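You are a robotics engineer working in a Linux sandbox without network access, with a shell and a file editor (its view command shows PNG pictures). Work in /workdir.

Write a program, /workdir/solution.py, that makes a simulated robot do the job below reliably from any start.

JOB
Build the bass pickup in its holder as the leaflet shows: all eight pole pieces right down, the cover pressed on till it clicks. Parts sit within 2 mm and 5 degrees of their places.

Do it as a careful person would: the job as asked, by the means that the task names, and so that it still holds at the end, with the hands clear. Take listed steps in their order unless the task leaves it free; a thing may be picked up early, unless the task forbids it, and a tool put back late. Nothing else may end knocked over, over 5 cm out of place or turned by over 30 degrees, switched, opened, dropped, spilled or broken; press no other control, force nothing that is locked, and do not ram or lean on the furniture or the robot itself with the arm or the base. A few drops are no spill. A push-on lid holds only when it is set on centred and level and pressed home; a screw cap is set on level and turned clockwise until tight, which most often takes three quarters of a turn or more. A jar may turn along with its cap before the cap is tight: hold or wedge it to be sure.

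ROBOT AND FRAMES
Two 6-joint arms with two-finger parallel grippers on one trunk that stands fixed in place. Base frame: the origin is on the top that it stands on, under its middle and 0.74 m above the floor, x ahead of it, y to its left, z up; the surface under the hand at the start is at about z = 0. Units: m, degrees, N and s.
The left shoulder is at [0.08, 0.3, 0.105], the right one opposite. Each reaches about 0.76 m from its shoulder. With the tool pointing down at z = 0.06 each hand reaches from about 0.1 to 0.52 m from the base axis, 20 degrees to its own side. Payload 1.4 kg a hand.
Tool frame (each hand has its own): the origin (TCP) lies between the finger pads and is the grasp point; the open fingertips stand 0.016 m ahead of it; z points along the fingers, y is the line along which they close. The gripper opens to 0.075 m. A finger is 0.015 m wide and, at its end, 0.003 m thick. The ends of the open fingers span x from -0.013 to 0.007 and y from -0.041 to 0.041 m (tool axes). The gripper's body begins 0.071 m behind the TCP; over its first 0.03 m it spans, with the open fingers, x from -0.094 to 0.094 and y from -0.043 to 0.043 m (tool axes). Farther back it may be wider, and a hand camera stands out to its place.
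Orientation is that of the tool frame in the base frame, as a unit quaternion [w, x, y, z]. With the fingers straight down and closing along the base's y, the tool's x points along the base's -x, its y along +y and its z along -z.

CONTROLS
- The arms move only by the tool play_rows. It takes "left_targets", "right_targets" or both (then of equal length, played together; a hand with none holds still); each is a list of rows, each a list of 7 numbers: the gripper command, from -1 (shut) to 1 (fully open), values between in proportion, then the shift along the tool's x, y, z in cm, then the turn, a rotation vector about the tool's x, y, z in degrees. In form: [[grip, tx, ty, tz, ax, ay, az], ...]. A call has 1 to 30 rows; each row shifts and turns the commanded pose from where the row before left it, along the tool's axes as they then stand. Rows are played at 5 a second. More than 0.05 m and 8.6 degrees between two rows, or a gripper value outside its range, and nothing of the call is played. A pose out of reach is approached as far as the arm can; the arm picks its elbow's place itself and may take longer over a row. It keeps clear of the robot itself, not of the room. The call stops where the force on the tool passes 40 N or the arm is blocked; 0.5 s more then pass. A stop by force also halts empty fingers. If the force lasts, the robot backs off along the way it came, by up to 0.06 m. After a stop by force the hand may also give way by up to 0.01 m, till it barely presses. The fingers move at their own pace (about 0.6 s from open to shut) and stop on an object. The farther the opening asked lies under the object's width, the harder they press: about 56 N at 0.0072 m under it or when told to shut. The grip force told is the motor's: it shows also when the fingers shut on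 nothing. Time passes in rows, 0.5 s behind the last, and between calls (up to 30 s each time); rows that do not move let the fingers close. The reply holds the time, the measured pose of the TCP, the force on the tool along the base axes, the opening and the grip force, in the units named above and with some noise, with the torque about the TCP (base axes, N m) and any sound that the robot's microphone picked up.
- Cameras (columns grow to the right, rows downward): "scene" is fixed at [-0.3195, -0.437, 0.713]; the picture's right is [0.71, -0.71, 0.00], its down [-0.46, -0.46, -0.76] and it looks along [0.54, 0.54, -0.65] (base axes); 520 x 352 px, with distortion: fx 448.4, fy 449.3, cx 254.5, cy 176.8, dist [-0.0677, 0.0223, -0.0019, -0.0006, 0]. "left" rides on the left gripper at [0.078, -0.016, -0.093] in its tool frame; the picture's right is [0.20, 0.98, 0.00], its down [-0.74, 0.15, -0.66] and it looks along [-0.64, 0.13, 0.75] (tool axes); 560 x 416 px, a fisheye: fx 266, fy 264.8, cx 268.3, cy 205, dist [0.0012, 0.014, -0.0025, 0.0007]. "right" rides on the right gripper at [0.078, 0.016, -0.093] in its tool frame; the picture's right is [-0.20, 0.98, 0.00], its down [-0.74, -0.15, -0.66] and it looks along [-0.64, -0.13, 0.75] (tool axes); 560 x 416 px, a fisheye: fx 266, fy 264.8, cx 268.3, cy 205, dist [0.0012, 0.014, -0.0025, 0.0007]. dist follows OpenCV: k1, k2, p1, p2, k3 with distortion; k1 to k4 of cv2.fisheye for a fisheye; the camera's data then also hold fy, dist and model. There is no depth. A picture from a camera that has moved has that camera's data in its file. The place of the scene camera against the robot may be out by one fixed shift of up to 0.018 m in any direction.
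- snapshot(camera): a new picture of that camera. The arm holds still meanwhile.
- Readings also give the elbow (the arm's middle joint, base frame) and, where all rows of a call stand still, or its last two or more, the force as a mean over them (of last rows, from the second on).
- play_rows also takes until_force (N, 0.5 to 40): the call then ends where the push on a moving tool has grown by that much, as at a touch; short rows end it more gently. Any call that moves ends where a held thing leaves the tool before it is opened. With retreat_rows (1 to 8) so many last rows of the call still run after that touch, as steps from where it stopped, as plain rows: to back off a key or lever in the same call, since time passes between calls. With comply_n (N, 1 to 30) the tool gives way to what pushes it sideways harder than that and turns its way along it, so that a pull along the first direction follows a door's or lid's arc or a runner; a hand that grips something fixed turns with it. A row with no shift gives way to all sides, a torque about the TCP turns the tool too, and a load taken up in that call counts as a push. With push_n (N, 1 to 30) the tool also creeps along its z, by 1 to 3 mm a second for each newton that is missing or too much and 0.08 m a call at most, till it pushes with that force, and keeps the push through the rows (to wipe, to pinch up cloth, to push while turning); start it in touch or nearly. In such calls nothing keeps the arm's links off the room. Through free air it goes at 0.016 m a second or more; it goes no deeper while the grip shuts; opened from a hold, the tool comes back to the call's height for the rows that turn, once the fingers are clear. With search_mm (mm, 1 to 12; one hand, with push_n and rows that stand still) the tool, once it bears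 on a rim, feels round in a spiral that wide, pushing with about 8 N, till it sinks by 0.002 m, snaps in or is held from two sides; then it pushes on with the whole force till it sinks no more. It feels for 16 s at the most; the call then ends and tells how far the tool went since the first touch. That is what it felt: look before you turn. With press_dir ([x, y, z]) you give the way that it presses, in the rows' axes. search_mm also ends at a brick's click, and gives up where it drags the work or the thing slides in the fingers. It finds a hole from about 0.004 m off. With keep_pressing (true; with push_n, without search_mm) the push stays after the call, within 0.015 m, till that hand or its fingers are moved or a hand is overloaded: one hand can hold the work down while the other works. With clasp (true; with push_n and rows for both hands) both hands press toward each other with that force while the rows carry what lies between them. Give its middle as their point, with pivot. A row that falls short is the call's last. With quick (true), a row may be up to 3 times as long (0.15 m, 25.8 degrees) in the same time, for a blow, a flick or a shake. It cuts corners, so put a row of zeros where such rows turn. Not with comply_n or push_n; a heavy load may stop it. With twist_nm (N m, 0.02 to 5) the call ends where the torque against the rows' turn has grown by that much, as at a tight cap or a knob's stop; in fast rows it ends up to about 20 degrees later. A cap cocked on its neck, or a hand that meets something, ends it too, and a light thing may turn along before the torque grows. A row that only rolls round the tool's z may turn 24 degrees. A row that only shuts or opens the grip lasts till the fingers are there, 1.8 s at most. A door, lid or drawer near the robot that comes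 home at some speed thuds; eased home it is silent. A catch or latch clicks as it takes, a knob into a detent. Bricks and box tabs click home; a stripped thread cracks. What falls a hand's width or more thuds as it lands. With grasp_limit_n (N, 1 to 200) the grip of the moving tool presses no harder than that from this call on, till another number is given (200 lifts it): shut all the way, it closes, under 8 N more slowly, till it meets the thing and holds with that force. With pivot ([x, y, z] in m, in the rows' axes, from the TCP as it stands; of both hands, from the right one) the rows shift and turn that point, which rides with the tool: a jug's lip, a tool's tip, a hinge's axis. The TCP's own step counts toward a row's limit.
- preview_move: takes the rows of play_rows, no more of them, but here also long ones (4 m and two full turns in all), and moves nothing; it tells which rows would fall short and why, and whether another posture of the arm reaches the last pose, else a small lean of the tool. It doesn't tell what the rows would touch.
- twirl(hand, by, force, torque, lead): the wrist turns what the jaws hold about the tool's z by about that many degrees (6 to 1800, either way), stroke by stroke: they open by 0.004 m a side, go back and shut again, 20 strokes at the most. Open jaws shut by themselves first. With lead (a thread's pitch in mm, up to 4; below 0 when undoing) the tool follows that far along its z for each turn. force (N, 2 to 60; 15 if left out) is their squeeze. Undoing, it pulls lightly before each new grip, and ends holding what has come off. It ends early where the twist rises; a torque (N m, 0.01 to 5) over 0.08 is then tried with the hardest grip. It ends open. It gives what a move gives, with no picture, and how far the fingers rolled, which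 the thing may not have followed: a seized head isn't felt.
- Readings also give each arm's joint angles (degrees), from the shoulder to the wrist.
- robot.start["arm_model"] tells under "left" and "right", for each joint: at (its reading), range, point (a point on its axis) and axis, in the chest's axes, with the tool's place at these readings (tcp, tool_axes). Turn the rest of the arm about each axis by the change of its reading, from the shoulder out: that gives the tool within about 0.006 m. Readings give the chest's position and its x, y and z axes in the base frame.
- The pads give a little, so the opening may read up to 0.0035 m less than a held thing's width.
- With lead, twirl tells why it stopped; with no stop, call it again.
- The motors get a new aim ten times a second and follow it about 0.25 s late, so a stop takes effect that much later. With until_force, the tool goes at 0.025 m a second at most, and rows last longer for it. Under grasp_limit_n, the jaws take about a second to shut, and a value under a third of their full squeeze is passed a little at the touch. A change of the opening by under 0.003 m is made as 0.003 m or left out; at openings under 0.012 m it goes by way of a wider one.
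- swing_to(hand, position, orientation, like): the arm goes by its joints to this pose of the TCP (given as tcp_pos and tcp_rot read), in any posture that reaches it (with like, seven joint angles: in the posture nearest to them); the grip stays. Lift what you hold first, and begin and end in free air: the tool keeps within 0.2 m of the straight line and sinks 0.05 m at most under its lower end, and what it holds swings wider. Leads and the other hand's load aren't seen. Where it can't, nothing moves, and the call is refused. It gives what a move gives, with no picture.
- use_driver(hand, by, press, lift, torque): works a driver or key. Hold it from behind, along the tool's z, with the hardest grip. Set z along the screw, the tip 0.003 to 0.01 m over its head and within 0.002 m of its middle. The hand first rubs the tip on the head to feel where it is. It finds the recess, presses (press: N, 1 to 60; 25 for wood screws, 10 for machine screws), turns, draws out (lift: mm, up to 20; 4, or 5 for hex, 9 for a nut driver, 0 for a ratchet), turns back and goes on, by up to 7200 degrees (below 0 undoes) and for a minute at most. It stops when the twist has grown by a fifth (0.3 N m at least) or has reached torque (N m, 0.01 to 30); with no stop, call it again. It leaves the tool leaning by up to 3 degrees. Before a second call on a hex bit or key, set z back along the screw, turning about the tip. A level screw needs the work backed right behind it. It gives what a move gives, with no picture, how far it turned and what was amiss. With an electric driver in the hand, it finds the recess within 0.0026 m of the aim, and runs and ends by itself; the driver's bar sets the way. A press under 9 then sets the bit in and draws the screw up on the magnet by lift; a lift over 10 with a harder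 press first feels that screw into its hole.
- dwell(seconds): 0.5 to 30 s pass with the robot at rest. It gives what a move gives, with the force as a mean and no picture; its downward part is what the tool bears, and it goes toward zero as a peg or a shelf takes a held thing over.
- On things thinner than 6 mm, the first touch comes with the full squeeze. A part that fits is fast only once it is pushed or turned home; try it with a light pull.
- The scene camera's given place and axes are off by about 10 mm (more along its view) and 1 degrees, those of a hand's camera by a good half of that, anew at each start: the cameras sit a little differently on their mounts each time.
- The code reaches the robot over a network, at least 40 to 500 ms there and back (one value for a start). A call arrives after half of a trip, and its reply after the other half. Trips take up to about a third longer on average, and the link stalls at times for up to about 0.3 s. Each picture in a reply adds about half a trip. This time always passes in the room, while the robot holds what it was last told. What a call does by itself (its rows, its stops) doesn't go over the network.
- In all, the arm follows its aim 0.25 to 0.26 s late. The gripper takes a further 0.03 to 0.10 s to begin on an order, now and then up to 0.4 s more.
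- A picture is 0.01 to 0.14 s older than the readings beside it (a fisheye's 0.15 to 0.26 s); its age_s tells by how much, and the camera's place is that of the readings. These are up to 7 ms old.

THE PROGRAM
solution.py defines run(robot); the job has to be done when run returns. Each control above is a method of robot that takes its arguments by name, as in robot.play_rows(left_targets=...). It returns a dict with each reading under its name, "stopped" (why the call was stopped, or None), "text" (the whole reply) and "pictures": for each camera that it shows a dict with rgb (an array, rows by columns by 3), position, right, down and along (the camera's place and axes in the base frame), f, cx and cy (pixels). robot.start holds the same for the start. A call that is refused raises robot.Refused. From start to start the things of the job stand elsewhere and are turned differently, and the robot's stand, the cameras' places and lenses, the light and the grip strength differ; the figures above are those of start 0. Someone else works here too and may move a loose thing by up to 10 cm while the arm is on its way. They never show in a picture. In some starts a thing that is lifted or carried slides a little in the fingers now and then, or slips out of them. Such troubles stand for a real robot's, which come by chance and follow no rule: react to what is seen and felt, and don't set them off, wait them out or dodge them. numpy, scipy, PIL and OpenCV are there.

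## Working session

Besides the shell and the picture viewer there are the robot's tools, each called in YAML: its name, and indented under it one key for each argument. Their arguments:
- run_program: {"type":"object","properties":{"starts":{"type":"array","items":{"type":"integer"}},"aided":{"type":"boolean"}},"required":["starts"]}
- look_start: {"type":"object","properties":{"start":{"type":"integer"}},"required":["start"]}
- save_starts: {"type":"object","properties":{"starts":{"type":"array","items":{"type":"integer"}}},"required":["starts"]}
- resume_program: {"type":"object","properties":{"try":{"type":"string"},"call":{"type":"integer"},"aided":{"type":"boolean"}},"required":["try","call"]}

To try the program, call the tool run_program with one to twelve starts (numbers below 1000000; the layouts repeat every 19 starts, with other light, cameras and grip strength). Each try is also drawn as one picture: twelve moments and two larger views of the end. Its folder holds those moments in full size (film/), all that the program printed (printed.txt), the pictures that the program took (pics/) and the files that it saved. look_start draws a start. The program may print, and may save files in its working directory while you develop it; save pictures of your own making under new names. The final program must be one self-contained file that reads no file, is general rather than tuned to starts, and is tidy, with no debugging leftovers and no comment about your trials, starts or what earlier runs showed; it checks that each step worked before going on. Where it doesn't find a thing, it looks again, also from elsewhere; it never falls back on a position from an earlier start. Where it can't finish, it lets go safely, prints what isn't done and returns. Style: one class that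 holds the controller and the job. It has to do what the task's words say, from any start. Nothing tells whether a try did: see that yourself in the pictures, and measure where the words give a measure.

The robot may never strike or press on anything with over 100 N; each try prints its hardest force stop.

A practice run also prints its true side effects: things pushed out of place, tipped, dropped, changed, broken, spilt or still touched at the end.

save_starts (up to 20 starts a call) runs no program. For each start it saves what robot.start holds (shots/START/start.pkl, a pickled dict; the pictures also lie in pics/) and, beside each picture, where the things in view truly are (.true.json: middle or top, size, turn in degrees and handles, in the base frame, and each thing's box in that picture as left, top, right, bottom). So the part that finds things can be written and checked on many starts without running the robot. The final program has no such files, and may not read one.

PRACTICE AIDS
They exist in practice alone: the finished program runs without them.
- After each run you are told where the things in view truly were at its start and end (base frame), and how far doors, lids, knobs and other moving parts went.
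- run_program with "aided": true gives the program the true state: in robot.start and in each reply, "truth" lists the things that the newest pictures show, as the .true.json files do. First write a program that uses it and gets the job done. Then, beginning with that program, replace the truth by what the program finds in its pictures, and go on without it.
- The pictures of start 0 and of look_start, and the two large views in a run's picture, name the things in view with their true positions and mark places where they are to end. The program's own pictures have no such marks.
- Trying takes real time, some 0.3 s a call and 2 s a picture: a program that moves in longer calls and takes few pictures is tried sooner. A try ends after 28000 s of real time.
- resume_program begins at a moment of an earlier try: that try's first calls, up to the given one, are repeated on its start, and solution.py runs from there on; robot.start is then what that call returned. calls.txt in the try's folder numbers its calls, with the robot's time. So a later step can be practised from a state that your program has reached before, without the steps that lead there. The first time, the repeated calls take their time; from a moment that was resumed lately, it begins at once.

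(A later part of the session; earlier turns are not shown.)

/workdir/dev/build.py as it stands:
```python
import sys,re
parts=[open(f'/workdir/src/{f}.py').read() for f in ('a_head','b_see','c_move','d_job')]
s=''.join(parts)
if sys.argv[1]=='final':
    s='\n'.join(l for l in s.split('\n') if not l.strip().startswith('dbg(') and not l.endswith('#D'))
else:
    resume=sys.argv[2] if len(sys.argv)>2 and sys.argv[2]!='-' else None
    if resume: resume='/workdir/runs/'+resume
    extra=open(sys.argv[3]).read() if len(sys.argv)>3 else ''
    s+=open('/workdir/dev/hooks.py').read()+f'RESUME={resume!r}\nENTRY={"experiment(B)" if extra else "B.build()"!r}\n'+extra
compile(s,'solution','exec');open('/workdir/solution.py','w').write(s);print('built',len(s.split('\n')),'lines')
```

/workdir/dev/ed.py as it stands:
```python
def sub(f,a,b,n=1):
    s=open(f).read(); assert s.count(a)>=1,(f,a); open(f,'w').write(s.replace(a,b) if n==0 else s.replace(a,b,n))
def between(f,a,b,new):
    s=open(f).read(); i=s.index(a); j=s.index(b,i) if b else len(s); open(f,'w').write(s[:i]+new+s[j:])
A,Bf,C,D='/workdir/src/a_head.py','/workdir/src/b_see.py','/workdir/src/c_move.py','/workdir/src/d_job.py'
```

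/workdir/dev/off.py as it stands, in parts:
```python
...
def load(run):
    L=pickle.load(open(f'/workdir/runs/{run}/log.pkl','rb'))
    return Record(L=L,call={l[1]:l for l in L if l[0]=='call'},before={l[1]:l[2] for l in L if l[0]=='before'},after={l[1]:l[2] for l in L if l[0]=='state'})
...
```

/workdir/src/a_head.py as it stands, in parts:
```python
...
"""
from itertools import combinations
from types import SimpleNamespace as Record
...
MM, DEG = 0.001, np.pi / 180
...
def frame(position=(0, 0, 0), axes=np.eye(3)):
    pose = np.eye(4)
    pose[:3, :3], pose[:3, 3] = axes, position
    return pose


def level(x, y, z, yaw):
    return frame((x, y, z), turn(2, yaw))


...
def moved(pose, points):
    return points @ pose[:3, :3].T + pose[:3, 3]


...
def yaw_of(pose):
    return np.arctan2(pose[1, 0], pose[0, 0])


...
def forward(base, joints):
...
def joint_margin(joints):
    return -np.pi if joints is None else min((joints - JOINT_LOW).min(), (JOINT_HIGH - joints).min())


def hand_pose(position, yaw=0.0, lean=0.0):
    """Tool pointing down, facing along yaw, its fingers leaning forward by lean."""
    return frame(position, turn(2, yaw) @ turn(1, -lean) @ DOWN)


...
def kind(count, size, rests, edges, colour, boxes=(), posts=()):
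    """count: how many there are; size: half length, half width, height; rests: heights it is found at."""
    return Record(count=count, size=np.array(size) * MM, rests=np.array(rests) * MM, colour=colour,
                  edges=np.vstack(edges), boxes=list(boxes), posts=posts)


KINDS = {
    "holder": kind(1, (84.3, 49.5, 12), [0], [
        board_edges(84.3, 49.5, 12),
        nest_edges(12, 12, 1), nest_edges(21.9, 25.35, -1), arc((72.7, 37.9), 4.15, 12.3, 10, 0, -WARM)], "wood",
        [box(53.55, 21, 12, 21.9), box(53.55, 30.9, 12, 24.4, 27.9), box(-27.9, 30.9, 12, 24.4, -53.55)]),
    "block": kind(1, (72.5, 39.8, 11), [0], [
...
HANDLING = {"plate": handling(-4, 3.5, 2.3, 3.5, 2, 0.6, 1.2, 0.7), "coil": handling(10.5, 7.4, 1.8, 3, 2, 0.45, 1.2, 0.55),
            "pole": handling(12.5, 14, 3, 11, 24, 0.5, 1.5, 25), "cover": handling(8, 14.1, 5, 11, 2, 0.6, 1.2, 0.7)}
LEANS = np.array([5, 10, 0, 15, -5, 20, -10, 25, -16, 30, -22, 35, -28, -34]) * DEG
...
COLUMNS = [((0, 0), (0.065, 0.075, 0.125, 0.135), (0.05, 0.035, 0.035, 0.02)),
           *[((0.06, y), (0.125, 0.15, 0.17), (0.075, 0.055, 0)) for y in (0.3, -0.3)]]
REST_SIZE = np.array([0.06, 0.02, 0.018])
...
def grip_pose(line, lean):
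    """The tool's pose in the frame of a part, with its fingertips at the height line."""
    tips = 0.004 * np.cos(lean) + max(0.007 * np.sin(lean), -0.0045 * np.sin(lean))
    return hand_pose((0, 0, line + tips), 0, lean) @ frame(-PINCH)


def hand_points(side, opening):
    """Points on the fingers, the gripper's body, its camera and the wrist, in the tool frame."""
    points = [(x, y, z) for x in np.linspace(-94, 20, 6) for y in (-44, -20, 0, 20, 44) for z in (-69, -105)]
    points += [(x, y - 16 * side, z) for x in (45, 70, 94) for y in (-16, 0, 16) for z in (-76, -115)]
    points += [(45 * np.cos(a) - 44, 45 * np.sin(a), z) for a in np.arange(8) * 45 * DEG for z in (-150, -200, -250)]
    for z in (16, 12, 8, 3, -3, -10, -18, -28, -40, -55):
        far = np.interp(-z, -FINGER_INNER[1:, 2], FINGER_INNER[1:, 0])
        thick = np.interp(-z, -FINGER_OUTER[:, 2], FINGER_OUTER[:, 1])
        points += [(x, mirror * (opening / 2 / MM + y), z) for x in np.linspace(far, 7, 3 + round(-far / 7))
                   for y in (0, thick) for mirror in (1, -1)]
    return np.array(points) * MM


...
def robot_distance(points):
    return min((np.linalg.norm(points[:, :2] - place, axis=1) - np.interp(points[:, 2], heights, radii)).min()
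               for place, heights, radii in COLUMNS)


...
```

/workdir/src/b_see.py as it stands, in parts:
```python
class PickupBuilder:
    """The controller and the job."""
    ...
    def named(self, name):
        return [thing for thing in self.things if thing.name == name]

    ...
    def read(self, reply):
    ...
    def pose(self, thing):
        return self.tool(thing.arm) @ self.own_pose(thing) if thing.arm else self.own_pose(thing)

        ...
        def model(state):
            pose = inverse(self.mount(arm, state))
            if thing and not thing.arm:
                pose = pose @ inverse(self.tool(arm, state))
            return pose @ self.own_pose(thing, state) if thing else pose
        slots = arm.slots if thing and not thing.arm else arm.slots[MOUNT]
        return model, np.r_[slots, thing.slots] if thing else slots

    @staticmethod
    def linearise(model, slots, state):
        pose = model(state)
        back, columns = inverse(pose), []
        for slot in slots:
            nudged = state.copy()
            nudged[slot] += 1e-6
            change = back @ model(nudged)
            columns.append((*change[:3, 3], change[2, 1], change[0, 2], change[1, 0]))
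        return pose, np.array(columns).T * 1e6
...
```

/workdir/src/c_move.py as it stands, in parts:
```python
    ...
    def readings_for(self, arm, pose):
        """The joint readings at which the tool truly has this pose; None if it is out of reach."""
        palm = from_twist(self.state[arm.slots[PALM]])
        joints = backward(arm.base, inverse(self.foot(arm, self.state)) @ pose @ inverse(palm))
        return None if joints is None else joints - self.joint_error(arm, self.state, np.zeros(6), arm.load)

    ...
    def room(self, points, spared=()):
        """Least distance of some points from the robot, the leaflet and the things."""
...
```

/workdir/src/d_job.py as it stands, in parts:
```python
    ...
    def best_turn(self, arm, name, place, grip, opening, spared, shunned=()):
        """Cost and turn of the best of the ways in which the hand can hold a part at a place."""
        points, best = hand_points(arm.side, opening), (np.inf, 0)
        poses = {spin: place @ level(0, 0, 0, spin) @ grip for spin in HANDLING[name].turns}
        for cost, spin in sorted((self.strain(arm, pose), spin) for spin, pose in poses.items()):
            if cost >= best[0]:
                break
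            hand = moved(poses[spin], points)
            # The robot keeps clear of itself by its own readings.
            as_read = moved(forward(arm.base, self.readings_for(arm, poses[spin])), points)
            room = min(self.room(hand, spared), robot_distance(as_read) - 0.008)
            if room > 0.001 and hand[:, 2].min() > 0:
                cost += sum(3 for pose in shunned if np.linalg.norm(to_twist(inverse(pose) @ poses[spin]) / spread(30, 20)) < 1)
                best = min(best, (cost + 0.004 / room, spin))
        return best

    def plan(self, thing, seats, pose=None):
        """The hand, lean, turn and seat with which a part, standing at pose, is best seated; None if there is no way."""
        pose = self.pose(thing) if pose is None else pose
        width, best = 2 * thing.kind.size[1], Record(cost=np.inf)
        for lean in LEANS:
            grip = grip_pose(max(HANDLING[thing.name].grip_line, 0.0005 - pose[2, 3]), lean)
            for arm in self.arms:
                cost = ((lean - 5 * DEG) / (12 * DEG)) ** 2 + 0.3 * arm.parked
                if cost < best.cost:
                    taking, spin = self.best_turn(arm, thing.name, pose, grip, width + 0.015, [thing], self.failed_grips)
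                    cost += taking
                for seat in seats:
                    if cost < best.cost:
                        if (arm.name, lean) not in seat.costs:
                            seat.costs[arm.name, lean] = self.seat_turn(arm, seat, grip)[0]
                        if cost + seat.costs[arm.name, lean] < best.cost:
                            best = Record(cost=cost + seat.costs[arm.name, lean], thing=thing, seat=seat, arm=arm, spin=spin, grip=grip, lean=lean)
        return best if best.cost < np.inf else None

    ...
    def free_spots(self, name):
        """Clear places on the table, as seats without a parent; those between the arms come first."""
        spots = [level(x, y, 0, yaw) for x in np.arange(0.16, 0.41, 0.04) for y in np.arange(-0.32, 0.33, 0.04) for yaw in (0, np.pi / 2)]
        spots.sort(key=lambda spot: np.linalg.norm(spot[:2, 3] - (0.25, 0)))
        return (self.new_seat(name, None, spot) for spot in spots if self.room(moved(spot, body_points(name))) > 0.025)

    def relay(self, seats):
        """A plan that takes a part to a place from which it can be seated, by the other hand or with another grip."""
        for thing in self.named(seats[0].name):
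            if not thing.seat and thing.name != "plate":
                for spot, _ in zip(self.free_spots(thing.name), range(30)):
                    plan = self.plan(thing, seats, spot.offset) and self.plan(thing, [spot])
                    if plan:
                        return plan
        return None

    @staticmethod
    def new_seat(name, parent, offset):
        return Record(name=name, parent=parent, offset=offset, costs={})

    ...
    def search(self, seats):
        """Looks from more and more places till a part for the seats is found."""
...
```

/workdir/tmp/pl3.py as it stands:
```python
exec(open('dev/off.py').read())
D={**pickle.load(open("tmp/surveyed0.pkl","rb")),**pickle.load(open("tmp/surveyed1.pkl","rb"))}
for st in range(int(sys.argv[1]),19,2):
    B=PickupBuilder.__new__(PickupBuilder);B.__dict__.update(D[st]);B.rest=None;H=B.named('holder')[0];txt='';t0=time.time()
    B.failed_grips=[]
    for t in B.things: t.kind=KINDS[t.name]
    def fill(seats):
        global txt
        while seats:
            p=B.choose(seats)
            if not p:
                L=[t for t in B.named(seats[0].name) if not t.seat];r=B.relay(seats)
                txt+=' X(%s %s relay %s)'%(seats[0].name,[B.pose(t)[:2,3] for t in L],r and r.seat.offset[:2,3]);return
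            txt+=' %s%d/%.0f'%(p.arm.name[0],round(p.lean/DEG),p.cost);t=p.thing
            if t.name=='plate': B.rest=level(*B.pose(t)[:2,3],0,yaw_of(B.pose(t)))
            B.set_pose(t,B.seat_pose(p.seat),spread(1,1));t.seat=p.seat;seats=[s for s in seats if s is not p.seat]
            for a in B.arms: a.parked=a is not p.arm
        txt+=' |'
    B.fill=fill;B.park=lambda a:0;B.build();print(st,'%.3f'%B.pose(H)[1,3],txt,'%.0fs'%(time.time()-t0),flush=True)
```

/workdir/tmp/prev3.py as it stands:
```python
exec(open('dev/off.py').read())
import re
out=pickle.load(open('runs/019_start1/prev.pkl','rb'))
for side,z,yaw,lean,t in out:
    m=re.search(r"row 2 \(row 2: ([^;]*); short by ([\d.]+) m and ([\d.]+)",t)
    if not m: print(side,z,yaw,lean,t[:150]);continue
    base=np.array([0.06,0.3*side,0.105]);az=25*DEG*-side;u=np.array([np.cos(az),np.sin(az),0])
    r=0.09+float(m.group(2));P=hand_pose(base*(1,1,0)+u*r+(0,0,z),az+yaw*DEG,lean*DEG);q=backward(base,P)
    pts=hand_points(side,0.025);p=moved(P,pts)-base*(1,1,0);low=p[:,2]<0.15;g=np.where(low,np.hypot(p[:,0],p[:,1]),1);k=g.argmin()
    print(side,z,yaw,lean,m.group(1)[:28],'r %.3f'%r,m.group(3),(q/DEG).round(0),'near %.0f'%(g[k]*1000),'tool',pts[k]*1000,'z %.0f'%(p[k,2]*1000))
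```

```bash
cd /workdir && python3 tmp/prev3.py | cut -c1-170; cat runs/018_start2/printed.txt | tail -30
```

```text
-1 0.018 0 0 the arm would meet the robot r 0.165 0.0 [ 25.  -9.  48. -39.  -0.   0.] near 71 tool [ 94.   0. -76.] z 94
-1 0.018 0 10 the arm would meet the robot r 0.187 0.0 [ 25. -14.  51. -47.  -0.  -0.] near 74 tool [  94.    0. -115.] z 115
-1 0.018 0 25 the arm would meet the robot r 0.203 0.0 [ 25. -26.  60. -59.   0.   0.] near 69 tool [  94.    0. -115.] z 82
-1 0.018 0 -16 the arm would meet the robot r 0.133 0.0 [ 25.   1.  44. -29.  -0.   0.] near 64 tool [ 94.   0. -76.] z 117
-1 0.018 -12 0 the arm would meet the robot r 0.146 0.0 [ 22. -13.  51. -38.  -0.  -9.] near 57 tool [ 94.   0. -76.] z 94
-1 0.018 -12 10 the arm would meet the robot r 0.168 0.0 [ 24. -19.  54. -45.  -2. -11.] near 62 tool [  94.    0. -115.] z 115
-1 0.018 -12 25 the arm would meet the robot r 0.188 0.0 [ 27. -30.  62. -56.  -6. -13.] near 64 tool [  94.    0. -115.] z 82
-1 0.018 -12 -16 the arm would meet the robot r 0.117 0.0 [ 20.  -2.  48. -29.   2.  -7.] near 51 tool [ 94.   0. -76.] z 117
-1 0.018 12 0 the arm would meet the robot r 0.166 0.0 [ 28.  -8.  48. -39.  -0.   9.] near 68 tool [ 94.  32. -76.] z 94
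-1 0.018 12 10 the arm would meet the robot r 0.186 0.0 [ 26. -14.  51. -47.   2.  11.] near 70 tool [  94.   32. -115.] z 115
-1 0.018 12 25 the arm would meet the robot r 0.202 0.0 [ 23. -26.  60. -59.   6.  13.] near 65 tool [  94.   32. -115.] z 82
-1 0.018 12 -16 the arm would meet the robot r 0.139 0.0 [ 30.   2.  43. -29.  -2.   7.] near 67 tool [ 94.  32. -76.] z 117
-1 0.018 -30 0 the arm would meet the robot r 0.108 0.0 [ 16. -24.  58. -34.  -0. -21.] near 54 tool [ 94.   0. -76.] z 94
-1 0.018 -30 10 the arm would meet the robot r 0.119 0.0 [ 22. -33.  61. -37.  -4. -27.] near 60 tool [ 94.   0. -76.] z 77
-1 0.018 -30 25 the arm would meet the robot r 0.114 0.0 [ 35. -52.  68. -36. -16. -37.] near 38 tool [  20.  -44. -105.] z 105
-1 0.018 -30 -16 every row is in reach
-1 0.018 30 0 the arm would meet the robot r 0.158 0.0 [ 31. -11.  50. -39.  -0.  24.] near 64 tool [ 94.  32. -76.] z 94
-1 0.018 30 10 the arm would meet the robot r 0.169 0.0 [ 27. -19.  54. -44.   5.  27.] near 62 tool [  94.   32. -115.] z 115
-1 0.018 30 25 the arm would meet the robot r 0.172 0.0 [ 19. -32.  63. -51.  14.  33.] near 56 tool [  94.   32. -115.] z 82
-1 0.018 30 -16 the arm would meet the robot r 0.135 0.0 [ 37.   0.  45. -30.  -5.  18.] near 59 tool [ 94.  32. -76.] z 117
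-1 0.018 -60 0 the arm would meet the robot r 0.103 0.0 [  8. -29.  61. -31.  -0. -43.] near 55 tool [ 20. -44. -69.] z 87
-1 0.018 -60 10 the arm would meet the robot r 0.113 0.0 [ 19. -35.  62. -33.  -8. -54.] near 57 tool [  20.  -44. -105.] z 118
-1 0.018 -60 25 the arm would meet the robot r 0.122 0.0 [ 39. -39.  64. -32. -24. -72.] near 62 tool [  20.  -44. -105.] z 105
-1 0.018 -60 -16 every row is in reach
-1 0.018 60 0 the arm would meet the robot r 0.099 0.0 [ 42. -31.  61. -31.  -0.  43.] near 51 tool [ 20.  44. -69.] z 87
-1 0.018 60 10 the arm would meet the robot r 0.108 0.0 [ 31. -37.  63. -32.   8.  53.] near 52 tool [  20.   44. -105.] z 118
-1 0.018 60 25 the arm would meet the robot r 0.118 0.0 [ 11. -40.  65. -31.  24.  73.] near 58 tool [  20.   44. -105.] z 105
-1 0.018 60 -16 the arm would meet the robot r 0.098 0.0 [ 53. -13.  57. -30.  -8.  31.] near 53 tool [ 70.  32. -76.] z 110
-1 0.018 -95 0 the arm would meet the robot r 0.113 0.0 [  3. -33.  63. -29.  -0. -73.] near 69 tool [ -2.8 -44.  -69. ] z 87
-1 0.018 -95 10 the arm would meet the robot r 0.112 0.0 [ 18. -36.  62. -27. -10. -88.] near 68 tool [ -25.6  -44.  -105. ] z 126
-1 0.018 -95 25 the arm would meet the robot r 0.107 0.0 [  40.  -31.   61.  -21.  -23. -112.] near 63 tool [-48.4 -44.  -69. ] z 101
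-1 0.018 -95 -16 the arm would meet the robot r 0.110 0.0 [-16. -22.  62. -30.  13. -53.] near 66 tool [  20.  -44. -105.] z 124
-1 0.018 95 0 the arm would meet the robot r 0.110 0.0 [ 47. -34.  63. -29.  -0.  73.] near 66 tool [ -2.8  44.  -69. ] z 87
-1 0.018 95 10 the arm would meet the robot r 0.109 0.0 [ 33. -37.  63. -26.  10.  87.] near 65 tool [ -25.6   44.  -105. ] z 126
-1 0.018 95 25 the arm would meet the robot r 0.107 0.0 [ 10. -31.  61. -21.  23. 112.] near 63 tool [-48.4  44.  -69. ] z 101
-1 0.018 95 -16 the arm would meet the robot r 0.119 0.0 [ 63. -20.  61. -32. -13.  56.] near 75 tool [  20.   44. -105.] z 124
-1 0.07 0 0 the arm would meet the robot r 0.139 0.0 [ 25. -19.  43. -24.  -0.  -0.] near 45 tool [ 94.   0. -76.] z 146
-1 0.07 0 10 the arm would meet the robot r 0.165 0.0 [ 25. -23.  44. -31.   0.   0.] near 59 tool [ 94.   0. -76.] z 129
-1 0.07 0 25 the arm would meet the robot r 0.201 0.0 [ 25. -30.  50. -45.   0.   0.] near 67 tool [  94.    0. -115.] z 134
-1 0.07 0 -16 the arm would meet the robot r 0.107 0.0 [ 25. -10.  41. -15.  -0.   0.] near 97 tool [ 7.  12.5 16. ] z 57
-1 0.07 -12 0 the arm would meet the robot r 0.117 0.0 [ 22. -25.  46. -22.  -0.  -9.] near 32 tool [ 94.   0. -76.] z 146
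-1 0.07 -12 10 the arm would meet the robot r 0.136 0.0 [ 24. -31.  48. -28.  -2. -11.] near 39 tool [ 94.   0. -76.] z 129
-1 0.07 -12 25 the arm would meet the robot r 0.175 0.0 [ 27. -37.  53. -40.  -6. -13.] near 52 tool [  94.    0. -115.] z 134
-1 0.07 -12 -16 every row is in reach
-1 0.07 12 0 the arm would meet the robot r 0.145 0.0 [ 28. -18.  42. -24.  -0.   9.] near 48 tool [ 94.  32. -76.] z 146
-1 0.07 12 10 the arm would meet the robot r 0.168 0.0 [ 26. -22.  44. -32.   2.  11.] near 59 tool [ 94.  32. -76.] z 129
-1 0.07 12 25 the arm would meet the robot r 0.200 0.0 [ 23. -30.  50. -44.   6.  13.] near 63 tool [  94.   32. -115.] z 134
-1 0.07 12 -16 the arm would meet the robot r 0.110 0.0 [ 30.  -9.  41. -16.  -2.   6.] near 97 tool [ 7.   15.45 16.  ] z 57
-1 0.07 -30 0 every row is in reach
-1 0.07 -30 10 every row is in reach
-1 0.07 -30 25 the arm would meet the robot r 0.105 0.0 [ 36. -54.  57. -22. -16. -38.] near 44 tool [ 20. -44. -69.] z 124
-1 0.07 -30 -16 every row is in reach
-1 0.07 30 0 the arm would meet the robot r 0.131 0.0 [ 32. -22.  45. -23.  -0.  23.] near 39 tool [ 94.  32. -76.] z 146
-1 0.07 30 10 the arm would meet the robot r 0.149 0.0 [ 28. -27.  47. -28.   5.  27.] near 48 tool [ 94.  32. -76.] z 129
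-1 0.07 30 25 the arm would meet the robot r 0.168 0.0 [ 19. -36.  52. -37.  14.  33.] near 53 tool [  94.   32. -115.] z 134
-1 0.07 30 -16 the arm would meet the robot r 0.104 0.0 [ 39. -12.  43. -15.  -4.  16.] near 87 tool [ 7.   15.45 16.  ] z 57
-1 0.07 -60 0 the arm would meet the robot r 0.099 0.0 [  8. -33.  51. -17.  -0. -43.] near 51 tool [ 20. -44. -69.] z 139
-1 0.07 -60 10 the arm would meet the robot r 0.105 0.0 [ 19. -39.  52. -18.  -8. -53.] near 51 tool [ 20. -44. -69.] z 134
-1 0.07 -60 25 the arm would meet the robot r 0.113 0.0 [ 40. -43.  53. -17. -24. -74.] near 55 tool [ 20. -44. -69.] z 124
-1 0.07 -60 -16 every row is in reach
-1 0.07 60 0 the arm would meet the robot r 0.099 0.0 [ 42. -33.  51. -17.  -0.  43.] near 51 tool [ 20.  44. -69.] z 139
-1 0.07 60 10 the arm would meet the robot r 0.105 0.0 [ 31. -39.  52. -18.   8.  53.] near 51 tool [ 20.  44. -69.] z 134
-1 0.07 60 25 the arm would meet the robot r 0.115 0.0 [ 10. -42.  53. -18.  24.  73.] near 57 tool [ 20.  44. -69.] z 124
-1 0.07 60 -16 every row is in reach
-1 0.07 -95 0 the arm would meet the robot r 0.100 0.0 [  0. -39.  53. -14.  -0. -70.] near 56 tool [ -2.8 -44.  -69. ] z 139
-1 0.07 -95 10 the arm would meet the robot r 0.100 0.0 [ 17. -41.  52. -12. -10. -87.] near 56 tool [-25.6 -44.  -69. ] z 142
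-1 0.07 -95 25 the arm would meet the robot r 0.097 0.0 [  42.  -36.   51.   -5.  -23. -114.] near 55 tool [-25.6 -44.  -69. ] z 143
-1 0.07 -95 -16 the arm would meet the robot r 0.099 0.0 [-19. -29.  53. -14.  12. -50.] near 55 tool [ 20. -44. -69.] z 142
-1 0.07 95 0 the arm would meet the robot r 0.099 0.0 [ 50. -39.  53. -13.  -0.  70.] near 55 tool [ -2.8  44.  -69. ] z 139
-1 0.07 95 10 the arm would meet the robot r 0.100 0.0 [ 33. -41.  52. -12.  10.  87.] near 56 tool [-25.6  44.  -69. ] z 142
-1 0.07 95 25 the arm would meet the robot r 0.099 0.0 [  8. -36.  51.  -6.  23. 114.] near 57 tool [-25.6  44.  -69. ] z 143
-1 0.07 95 -16 the arm would meet the robot r 0.096 0.0 [ 70. -30.  53. -13. -12.  49.] near 52 tool [ 20.  44. -69.] z 142
-1 0.11 0 0 the arm would meet the robot r 0.100 0.0 [ 25. -29.  39. -11.  -0.   0.] near 94 tool [ 7.  12.5 16. ] z 94
-1 0.11 0 10 the arm would meet the robot r 0.115 0.0 [ 25. -35.  41. -16.   0.   0.] near 102 tool [  7.   12.5 -40. ] z 148
-1 0.11 0 25 the arm would meet the robot r 0.169 0.0 [ 25. -38.  44. -31.   0.   0.] near 52 tool [ 94.   0. -76.] z 139
-1 0.11 0 -16 every row is in reach
-1 0.11 -12 0 every row is in reach
-1 0.11 -12 10 every row is in reach
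-1 0.11 -12 25 every row is in reach
-1 0.11 -12 -16 every row is in reach
-1 0.11 12 0 the arm would meet the robot r 0.101 0.0 [ 29. -29.  39. -11.  -0.   8.] near 92 tool [  7.    19.94 -10.  ] z 120
-1 0.11 12 10 the arm would meet the robot r 0.114 0.0 [ 26. -36.  42. -16.   2.  10.] near 98 tool [  7.    31.99 -40.  ] z 148
-1 0.11 12 25 the arm would meet the robot r 0.169 0.0 [ 22. -38.  44. -31.   6.  13.] near 48 tool [ 94.  32. -76.] z 139
-1 0.11 12 -16 every row is in reach
-1 0.11 -30 0 every row is in reach
-1 0.11 -30 10 every row is in reach
-1 0.11 -30 25 every row is in reach
-1 0.11 -30 -16 every row is in reach
-1 0.11 30 0 every row is in reach
-1 0.11 30 10 every row is in reach
-1 0.11 30 25 the arm would meet the robot r 0.128 0.0 [ 16. -45.  46. -20.  15.  36.] near 33 tool [ 94.  32. -76.] z 139
-1 0.11 30 -16 every row is in reach
-1 0.11 -60 0 every row is in reach
-1 0.11 -60 10 every row is in reach
-1 0.11 -60 25 every row is in reach
-1 0.11 -60 -16 every row is in reach
-1 0.11 60 0 every row is in reach
-1 0.11 60 10 every row is in reach
-1 0.11 60 25 every row is in reach
-1 0.11 60 -16 every row is in reach
-1 0.11 -95 0 every row is in reach
-1 0.11 -95 10 joint 4 at its end (1 is at  r 0.095 0.0 [ 16. -41.  43.  -3. -10. -86.] near 65 tool [  0.8  -31.99 -40.  ] z 149
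-1 0.11 -95 25 joint 4 at its end (1 is at  r 0.133 0.0 [  38.  -28.   38.   -3.  -24. -109.] near 103 tool [ -5.4  -31.99 -40.  ] z 149
-1 0.11 -95 -16 every row is in reach
-1 0.11 95 0 every row is in reach
-1 0.11 95 10 joint 4 at its end (1 is at  r 0.094 0.0 [ 34. -41.  43.  -3.  10.  86.] near 64 tool [  0.8   31.99 -40.  ] z 149
-1 0.11 95 25 joint 4 at its end (1 is at  r 0.130 0.0 [ 12. -28.  39.  -2.  24. 110.] near 100 tool [ -5.4   31.99 -40.  ] z 149
-1 0.11 95 -16 every row is in reach
1 0.018 0 0 the arm would meet the robot r 0.163 0.0 [-25.  -9.  48. -39.  -0.  -0.] near 69 tool [ 94.   0. -76.] z 94
1 0.018 0 10 the arm would meet the robot r 0.187 0.0 [-25. -14.  51. -47.   0.   0.] near 74 tool [  94.    0. -115.] z 115
1 0.018 0 25 the arm would meet the robot r 0.201 0.0 [-25. -26.  60. -59.  -0.  -0.] near 67 tool [  94.    0. -115.] z 82
1 0.018 0 -16 the arm would meet the robot r 0.130 0.0 [-25.   1.  45. -29.  -0.  -0.] near 61 tool [ 94.   0. -76.] z 117
1 0.018 -12 0 the arm would meet the robot r 0.165 0.0 [-28.  -9.  48. -39.  -0.  -9.] near 67 tool [ 94. -32. -76.] z 94
1 0.018 -12 10 the arm would meet the robot r 0.185 0.0 [-26. -14.  51. -47.  -2. -11.] near 69 tool [  94.  -32. -115.] z 115
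1 0.018 -12 25 the arm would meet the robot r 0.201 0.0 [-23. -26.  60. -58.  -6. -13.] near 64 tool [  94.  -32. -115.] z 82
1 0.018 -12 -16 the arm would meet the robot r 0.138 0.0 [-30.   2.  43. -29.   2.  -7.] near 66 tool [ 94. -32. -76.] z 117
1 0.018 12 0 the arm would meet the robot r 0.142 0.0 [-22. -14.  52. -38.  -0.   9.] near 54 tool [ 94.   0. -76.] z 94
1 0.018 12 10 the arm would meet the robot r 0.164 0.0 [-24. -20.  55. -45.   2.  11.] near 59 tool [  94.    0. -115.] z 115
1 0.018 12 25 the arm would meet the robot r 0.184 0.0 [-27. -31.  62. -56.   6.  13.] near 60 tool [  94.    0. -115.] z 82
1 0.018 12 -16 the arm would meet the robot r 0.113 0.0 [-20.  -3.  48. -29.  -2.   6.] near 47 tool [ 94.   0. -76.] z 117
1 0.018 -30 0 the arm would meet the robot r 0.158 0.0 [-31. -11.  50. -39.  -0. -24.] near 64 tool [ 94. -32. -76.] z 94
1 0.018 -30 10 the arm would meet the robot r 0.170 0.0 [-27. -18.  54. -44.  -5. -27.] near 63 tool [  94.  -32. -115.] z 115
1 0.018 -30 25 the arm would meet the robot r 0.173 0.0 [-19. -32.  62. -51. -14. -33.] near 57 tool [  94.  -32. -115.] z 82
1 0.018 -30 -16 the arm would meet the robot r 0.136 0.0 [-37.   0.  45. -30.   5. -18.] near 60 tool [ 94. -32. -76.] z 117
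1 0.018 30 0 the arm would meet the robot r 0.108 0.0 [-16. -24.  58. -34.  -0.  21.] near 54 tool [ 94.   0. -76.] z 94
1 0.018 30 10 the arm would meet the robot r 0.118 0.0 [-22. -33.  62. -37.   4.  26.] near 59 tool [ 94.   0. -76.] z 77
1 0.018 30 25 the arm would meet the robot r 0.117 0.0 [-35. -51.  68. -37.  16.  37.] near 41 tool [  20.   44. -105.] z 105
1 0.018 30 -16 every row is in reach
1 0.018 -60 0 the arm would meet the robot r 0.098 0.0 [-43. -31.  62. -31.  -0. -42.] near 50 tool [ 20. -44. -69.] z 87
1 0.018 -60 10 the arm would meet the robot r 0.109 0.0 [-31. -37.  63. -32.  -8. -53.] near 53 tool [  20.  -44. -105.] z 118
1 0.018 -60 25 the arm would meet the robot r 0.117 0.0 [-10. -41.  65. -31. -24. -73.] near 57 tool [  20.  -44. -105.] z 105
1 0.018 -60 -16 the arm would meet the robot r 0.099 0.0 [-53. -13.  56. -30.   8. -31.] near 54 tool [ 70. -32. -76.] z 110
1 0.018 60 0 the arm would meet the robot r 0.103 0.0 [ -8. -29.  61. -31.  -0.  43.] near 55 tool [ 20.  44. -69.] z 87
1 0.018 60 10 the arm would meet the robot r 0.113 0.0 [-19. -35.  62. -33.   8.  54.] near 57 tool [  20.   44. -105.] z 118
1 0.018 60 25 the arm would meet the robot r 0.123 0.0 [-39. -39.  64. -33.  24.  72.] near 63 tool [  20.   44. -105.] z 105
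1 0.018 60 -16 every row is in reach
1 0.018 -95 0 the arm would meet the robot r 0.110 0.0 [-47. -34.  63. -29.  -0. -73.] near 66 tool [ -2.8 -44.  -69. ] z 87
1 0.018 -95 10 the arm would meet the robot r 0.110 0.0 [-33. -37.  63. -26. -10. -87.] near 66 tool [ -25.6  -44.  -105. ] z 126
1 0.018 -95 25 the arm would meet the robot r 0.109 0.0 [ -10.  -31.   61.  -21.  -23. -112.] near 65 tool [-48.4 -44.  -69. ] z 101
1 0.018 -95 -16 the arm would meet the robot r 0.120 0.0 [-63. -20.  61. -32.  13. -56.] near 76 tool [  20.  -44. -105.] z 124
1 0.018 95 0 the arm would meet the robot r 0.115 0.0 [ -3. -33.  62. -30.  -0.  73.] near 71 tool [ -2.8  44.  -69. ] z 87
1 0.018 95 10 the arm would meet the robot r 0.113 0.0 [-18. -36.  62. -27.  10.  88.] near 69 tool [ -25.6   44.  -105. ] z 126
1 0.018 95 25 the arm would meet the robot r 0.109 0.0 [-40. -31.  61. -21.  23. 112.] near 65 tool [-48.4  44.  -69. ] z 101
1 0.018 95 -16 the arm would meet the robot r 0.112 0.0 [ 15. -22.  62. -31. -13.  54.] near 68 tool [  20.   44. -105.] z 124
Going on after a setback: the coil is gone.
Going on after a setback: the pole is gone.
Going on after a setback: a move was cut short.
Going on after a setback: the cover is gone.
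```

```bash
cd /workdir && cat > tmp/prev4.py <<'E'
exec(open('dev/off.py').read())
import re
out=pickle.load(open('runs/019_start1/prev.pkl','rb'));res={}
for side,z,yaw,lean,t in out:
    m=re.search(r"row 2 \(row 2: ([^;]*); short by ([\d.]+) m and ([\d.]+)",t)
    if not m or 'body' not in m.group(1) or z>0.08: continue
    base=np.array([0.06,0.3*side,0.105]);az=25*DEG*-side;u=np.array([np.cos(az),np.sin(az),0])
    r=0.09+float(m.group(2));P=hand_pose(base*(1,1,0)+u*r+(0,0,z),az+yaw*DEG,lean*DEG)
    res.setdefault((side,z,lean),[]).append('%d:%.0f'%(yaw,1000*robot_distance(moved(P,hand_points(side,0.025)))))
for k,v in res.items(): print(k,' '.join(v))
E
python3 - <<'E'
exec(open('/workdir/dev/ed.py').read())
sub(A,"""*[((0.06, y), (0.125, 0.15, 0.17), (0.075, 0.055, 0)) for y in (0.3, -0.3)]]""","""*[((0.06, y), (0.06, 0.08, 0.145, 0.17), (0.048, 0.056, 0.056, 0)) for y in (0.3, -0.3)]]""")
sub(A,"""for y in (-16, 0, 16) for z in (-76, -115)]
""","""for y in (-16, 0, 16) for z in (-76, -115)]
    points += [(112, -16 * side, -98)]
""")
sub(D,"robot_distance(as_read) - 0.008","robot_distance(as_read) - 0.005")
E
python3 tmp/prev4.py; (python3 tmp/pl3.py 0 > tmp/p0.txt &  python3 tmp/pl3.py 1 > tmp/p1.txt; wait); cat tmp/p0.txt tmp/p1.txt | sort -n
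```

```text
(-1, 0.018, 0) 0:-1 -12:-0 12:-2 -30:-2 30:8 -60:-1 60:-5 -95:13 95:10
(-1, 0.018, 10) 0:6 -12:6 12:3 -30:4 30:6 -60:1 60:-4 -95:12 95:9
(-1, 0.018, 25) 0:13 -12:8 12:9 -30:-18 30:0 -60:6 60:2 -95:7 95:7
(-1, 0.018, -16) 0:-1 -12:-5 12:1 30:3 60:-3 -95:10 95:19
(-1, 0.07, 0) 0:-9 -12:-22 12:-6 30:-15 -60:-5 60:-5 -95:-0 95:-1
(-1, 0.07, 10) 0:-10 -12:-17 12:-10 30:-8 -60:-5 60:-5 -95:-0 95:-0
(-1, 0.07, 25) 0:4 -12:-4 12:3 -30:-12 30:-3 -60:-1 60:1 -95:-1 95:1
(-1, 0.07, -16) 0:31 12:28 30:26 -95:-1 95:-4
(1, 0.018, 0) 0:-3 -12:-3 12:-3 -30:8 30:-2 -60:-6 60:-1 -95:10 95:15
(1, 0.018, 10) 0:6 -12:2 12:3 -30:7 30:4 -60:-3 60:1 -95:10 95:13
(1, 0.018, 25) 0:11 -12:8 12:4 -30:1 30:-15 -60:1 60:7 -95:9 95:9
(1, 0.018, -16) 0:-4 -12:-0 12:-9 -30:4 -60:-2 -95:20 95:12
0 0.074  l5/2 | l5/1 l5/1 | l5/1 l5/1 l10/2 l10/2 | l5/2 r5/2 r5/2 r5/3 | r5/2 | 10s
1 0.075  l5/1 | l5/1 l5/2 | l-10/5 l5/1 r10/2 r10/2 | r5/2 l10/2 l10/3 r10/3 | r5/2 | 12s
2 0.025  l5/2 | l10/1 l5/2 | l5/1 r5/1 r10/2 r10/2 | r5/2 r10/2 r5/3 r10/3 | r5/2 | 8s
3 0.225  l0/2 | l5/1 l5/2 | l5/1 l5/1 l5/1 l5/2 | l5/2 l10/2 l5/2 l10/4 | l5/3 | 10s
4 0.125  l5/1 | l5/1 l10/1 | l5/1 l5/1 l10/2 l10/3 | l10/2 l10/2 l10/3 r10/3 | l10/3 | 9s
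5 0.124  l5/1 | l5/2 X(coil [array([0.15, 0.27])] relay None) l5/1 l5/1 l5/2 l10/2 | r15/4 | 8s
6 0.024  l5/1 | l5/1 l5/2 | r5/1 r5/1 r10/2 r10/2 | r5/2 r5/2 r5/2 r10/3 | r5/2 | 7s
7 0.024  l5/2 | l5/1 l5/2 | l5/1 r5/2 r10/2 r10/2 | r5/1 r10/2 r5/2 r5/3 | r5/2 | 9s
8 0.076  l5/1 | l5/1 l5/1 | l5/1 l5/1 l10/2 r10/2 | r5/2 r10/3 r10/3 l10/3 | r10/3 | 9s
9 0.025  l5/1 | l5/1 l5/2 | l5/1 r5/1 r-10/5 r10/2 | r5/2 r10/2 r5/3 r10/3 | r10/3 | 8s
10 -0.026  l5/2 | r5/1 l5/2 | r5/1 r5/1 r10/2 r10/2 | r5/2 r5/2 r5/2 r5/2 | r5/2 | 7s
11 0.074  l5/1 | l5/1 l5/2 | l5/1 l5/1 l10/2 r10/2 | r5/2 r10/2 r10/3 l10/3 | r5/3 | 9s
12 0.075  l5/1 | l5/1 l5/1 | l5/1 l5/1 r10/2 r10/2 | r5/2 l10/3 l10/3 r10/3 | r5/3 | 10s
13 0.025  l5/1 | l5/1 l10/1 | l5/1 r5/2 r10/2 r10/2 | r5/2 r10/2 r5/3 r10/3 | r5/3 | 9s
14 0.125  l5/2 | l5/1 l5/1 | l5/1 l10/5 l5/2 l10/2 | l10/2 l10/2 l15/3 r10/3 | r15/3 | 11s
15 0.025  l5/2 | l5/1 r10/2 | r5/1 r5/2 r10/2 r10/2 | r5/2 r5/2 r5/2 X(pole [] relay None) r5/2 | 7s
16 0.024  l5/1 | l5/1 l5/1 | l5/1 r5/1 r10/2 r10/2 | r5/2 r5/2 r10/3 r10/3 | r5/2 | 10s
17 0.123  l5/1 | l5/1 l10/1 | l5/1 l5/1 l5/2 l10/2 | l10/2 l10/2 l15/3 r10/3 | l10/3 | 8s
18 -0.075  r5/1 | r10/2 l10/2 | r5/1 r5/1 r10/2 r5/2 | r5/2 r5/2 r5/2 r-5/3 | r5/2 | 8s
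```

```bash
cd /workdir && cat > tmp/pl5.py <<'E'
exec(open('dev/off.py').read())
D={**pickle.load(open("tmp/surveyed0.pkl","rb")),**pickle.load(open("tmp/surveyed1.pkl","rb"))}
B=PickupBuilder.__new__(PickupBuilder);B.__dict__.update(D[5]);B.rest=None
for t in B.things: t.kind=KINDS[t.name];print(t.name,B.pose(t)[:3,3]*1000,round(yaw_of(B.pose(t))/DEG))
t=min(B.named('coil'),key=lambda t:B.pose(t)[0,3])
for arm in B.arms:
  for spin in (0,np.pi):
    for lean in sorted(LEANS):
        P=B.pose(t)@level(0,0,0,spin)@grip_pose(0.0105,lean);q=B.readings_for(arm,P)
        if q is None: continue
        pts=hand_points(arm.side,0.037)
        print(arm.name,round(spin),round(lean/DEG),(q/DEG).round(),'margin %.0f'%(joint_margin(q)/DEG),'room %.1f'%(1000*B.room(moved(P,pts),[t])),'read %.1f'%(1000*robot_distance(moved(forward(arm.base,q),pts))))
E
python3 tmp/pl5.py; ls shots/5/pics
```

```text
holder [310.54 124.05   0.03] 90
plate [297.3  351.27  18.02] 87
coil [420.63 181.65   0.04] 88
coil [151.39 272.48  -0.05] 73
block [289.   -85.     0.11] 81
pole [132.07  -6.     0.1 ] 0
pole [179.78 -51.46   0.01] 0
pole [ 307.73 -106.23    3.95] 0
pole [313.37 -70.8    3.96] 0
pole [270.16 -63.78   3.99] 0
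pole [319.21 -35.27   3.9 ] 0
cover [440.2  -77.32   0.03] 95
pole [ 302.02 -141.69    4.19] 0
pole [ 114.3  -177.59    0.07] 0
left 0 -34 [ 37.   1.  53. -23. -21.  32.] margin 21 room 0.1 read 17.2
left 0 -28 [ 34.  -6.  55. -24. -19.  36.] margin 22 room -3.6 read 12.7
left 0 -22 [ 31. -12.  56. -25. -16.  41.] margin 23 room -6.2 read 9.0
left 0 -16 [ 27. -19.  58. -25. -13.  46.] margin 23 room -7.5 read 6.3
left 0 -10 [ 21. -25.  59. -25. -10.  52.] margin 23 room -7.6 read 5.0
left 0 -5 [ 16. -29.  60. -25.  -6.  57.] margin 23 room -6.7 read 4.8
left 0 0 [ 10. -33.  60. -25.  -2.  64.] margin 23 room -7.5 read 3.1
left 0 5 [  2. -36.  61. -24.   2.  71.] margin 22 room -7.4 read 1.9
left 0 10 [ -5. -38.  61. -22.   7.  79.] margin 20 room -7.3 read 1.5
left 0 15 [-14. -38.  61. -21.  12.  87.] margin 19 room -7.4 read 0.7
left 0 20 [-22. -37.  60. -19.  17.  96.] margin 17 room -7.5 read -0.3
left 0 25 [-31. -34.  60. -17.  21. 105.] margin 13 room -7.3 read -0.3
left 0 30 [-38. -30.  59. -15.  24. 114.] margin 4 room -7.5 read 0.1
left 0 35 [-45. -25.  59. -13.  27. 123.] margin -5 room -7.2 read -0.3
left 3 -34 [-67.  -3.  57. -25.  18. -35.] margin 23 room -0.2 read 1.6
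left 3 -28 [-64. -11.  59. -25.  16. -40.] margin 23 room -3.8 read -0.8
left 3 -22 [-59. -18.  60. -25.  13. -45.] margin 23 room -6.3 read -2.0
left 3 -16 [-54. -24.  61. -25.  10. -52.] margin 23 room -7.5 read -1.7
left 3 -10 [-47. -30.  61. -24.   6. -59.] margin 22 room -7.6 read -2.4
left 3 -5 [-41. -34.  62. -24.   2. -66.] margin 22 room -6.7 read -2.8
left 3 0 [-33. -37.  62. -23.  -3. -73.] margin 21 room -7.5 read -2.3
left 3 5 [-25. -38.  61. -22.  -8. -81.] margin 20 room -7.4 read -1.5
left 3 10 [-17. -39.  61. -20. -13. -90.] margin 18 room -7.4 read -1.7
left 3 15 [ -8. -37.  60. -19. -17. -99.] margin 17 room -7.5 read -0.8
left 3 20 [   0.  -35.   60.  -17.  -21. -108.] margin 10 room -7.4 read 1.1
left 3 25 [   8.  -31.   59.  -15.  -25. -116.] margin 2 room -7.2 read 1.7
left 3 30 [  15.  -26.   58.  -13.  -27. -125.] margin -7 room -7.6 read 3.1
left 3 35 [  20.  -21.   57.  -11.  -29. -132.] margin -14 room -7.1 read 4.6
right 0 30 [ 82.  58. -49. -41.  -5.  -3.] margin 39 room -7.5 read -11.6
right 0 35 [ 83.  51. -34. -54.  -6.  -3.] margin 52 room -7.2 read -12.0
right 3 -34 [ 84.  38.   0. -74.  -7. 176.] margin -58 room -0.2 read -13.2
right 3 -28 [ 84.  41.  -9. -62.  -6. 175.] margin -57 room -3.8 read -16.4
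right 3 -22 [ 84.  45. -19. -49.  -4. 175.] margin -57 room -6.3 read -18.3
right 3 -16 [ 83.  51. -32. -36.  -3. 176.] margin -58 room -7.5 read -18.5
right 3 -10 [ 83.  60. -51. -20.  -2. 176.] margin -58 room -7.6 read -18.5
000_left.json
000_left.png
000_left.true.json
000_right.json
000_right.png
000_right.true.json
000_scene.json
000_scene.png
000_scene.true.json
```

```bash
cd /workdir && python3 - <<'E'
exec(open('/workdir/dev/ed.py').read())
sub(A,"(0.06, 0.08, 0.145, 0.17), (0.048, 0.056, 0.056, 0))","(0.06, 0.08, 0.13, 0.15, 0.17), (0.048, 0.062, 0.062, 0.05, 0))")
sub(A,"(112, -16 * side, -98)","(108, -16 * side, -98)")
sub(D,"""    def plan(self, thing, seats, pose=None):""","""    def plan(self, thing, seats, pose=None, off_middle=0.0):""")
sub(D,"""            grip = grip_pose(max(HANDLING[thing.name].grip_line, 0.0005 - pose[2, 3]), lean)
""","""            grip = frame((off_middle, 0, 0)) @ grip_pose(max(HANDLING[thing.name].grip_line, 0.0005 - pose[2, 3]), lean)
""")
between(D,"        for thing in self.named(seats[0].name):\n            if not thing.seat and thing.name","    @staticmethod\n    def new_seat",'''        for thing in self.named(seats[0].name):
            if not thing.seat and thing.name != "plate":
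                ends = max(0, thing.kind.size[0] - 0.017) * np.array([1, -1])
                spots = (spot for spot in islice(self.free_spots(thing.name), 30) if self.plan(thing, seats, spot.offset))
                spots = list(islice(spots, 6))
                plans = filter(None, (self.plan(thing, spots, off_middle=shift) for shift in {0, *ends}))
                if plan := min(plans, key=lambda plan: plan.cost, default=None):
                    return plan
        return None

''')
sub(A,"from itertools import combinations","from itertools import combinations, islice")
E
sed -i "s/r and r.seat.offset\[:2,3\])/r and (r.seat.offset[:2,3],r.arm.name,r.lean\/DEG,r.grip[0,3],r.cost))/" tmp/pl3.py
(python3 tmp/pl3.py 0 > tmp/p0.txt &  python3 tmp/pl3.py 1 > tmp/p1.txt; wait); cat tmp/p0.txt tmp/p1.txt | sort -n
```

```text
0 0.074  l5/2 | l0/1 l5/1 | l5/1 l5/1 l10/2 l10/2 | r5/2 r5/2 r5/2 r10/3 | r5/2 | 11s
1 0.075  l5/1 | l5/1 l5/2 | l-10/5 l5/1 r10/2 r10/2 | r5/2 l10/2 l10/3 r10/3 | r5/2 | 13s
2 0.025  l5/2 | l10/1 l5/2 | l5/1 r5/1 r10/2 r10/2 | r5/2 r10/2 r5/3 r10/3 | r5/2 | 9s
3 0.225  l0/2 | l5/1 l5/2 | l5/1 l5/1 l5/1 l5/2 | l5/2 l10/2 l5/2 l10/4 | l5/3 | 11s
4 0.125  l5/1 | l5/1 l10/1 | l5/1 l5/1 l10/2 l10/3 | l10/2 l10/2 l10/3 r10/3 | l10/3 | 10s
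5 0.124  l5/1 | l5/2 X(coil [array([0.15, 0.27])] relay (array([0.2 , 0.12]), 'left', np.float64(-28.0), np.float64(0.03348365875343069), np.float64(9.29563637905496))) l5/1 l5/1 l5/2 l10/2 | r15/4 | 7s
6 0.024  l5/1 | l5/1 l5/2 | r5/1 r5/1 r10/2 r10/2 | r5/2 r5/2 r5/2 r10/3 | r5/2 | 8s
7 0.024  l5/2 | l5/1 l5/2 | l5/1 r5/2 r10/2 r10/2 | r5/1 r10/2 r5/2 r5/3 | r5/2 | 9s
8 0.076  l5/1 | l5/1 l5/1 | l5/1 l5/1 l10/2 r10/2 | r5/2 r10/3 r10/3 l10/3 | r10/3 | 9s
9 0.025  l5/1 | l5/1 l5/2 | r-16/6 r5/1 r10/2 r10/2 | r5/2 r10/2 r5/3 r10/3 | r10/3 | 8s
10 -0.026  l5/2 | r5/1 l5/2 | r5/1 r5/1 r10/2 r5/2 | r5/2 r5/2 r5/2 r5/2 | r5/2 | 7s
11 0.074  l5/1 | l5/1 l5/2 | l5/1 l5/1 l10/2 r10/2 | r5/2 r10/2 r10/3 l10/3 | r5/3 | 10s
12 0.075  l5/1 | l5/1 l5/1 | l5/1 l5/1 r10/2 r10/2 | r5/2 l10/3 l10/3 r10/3 | r5/3 | 10s
13 0.025  l5/1 | l5/1 l10/1 | l5/1 r5/2 r10/2 r10/2 | r5/2 r10/2 r5/3 r10/3 | r5/3 | 9s
14 0.125  l5/2 | l5/1 l5/1 | l5/1 l10/5 l5/2 l10/2 | l10/2 l10/2 l15/3 r10/3 | r15/3 | 9s
15 0.025  l5/2 | l5/1 r10/2 | r5/1 r5/2 r10/2 r10/2 | r5/2 r5/2 r5/2 X(pole [] relay None) r5/2 | 6s
16 0.024  l5/1 | l5/1 l5/1 | l5/1 r5/1 r10/2 r10/2 | r5/2 r5/2 r10/3 r10/3 | r5/2 | 8s
17 0.123  l5/1 | l5/1 l10/1 | l5/1 l5/1 l5/2 l10/2 | l10/2 l10/2 l15/3 r10/3 | l10/3 | 6s
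18 -0.075  r5/1 | r10/2 l10/2 | r-16/6 r5/1 r10/2 r5/2 | r5/2 r5/2 r5/2 r5/2 | r5/2 | 7s
```

```bash
cd /workdir && python3 dev/build.py dev
```

```text
built 1590 lines
```

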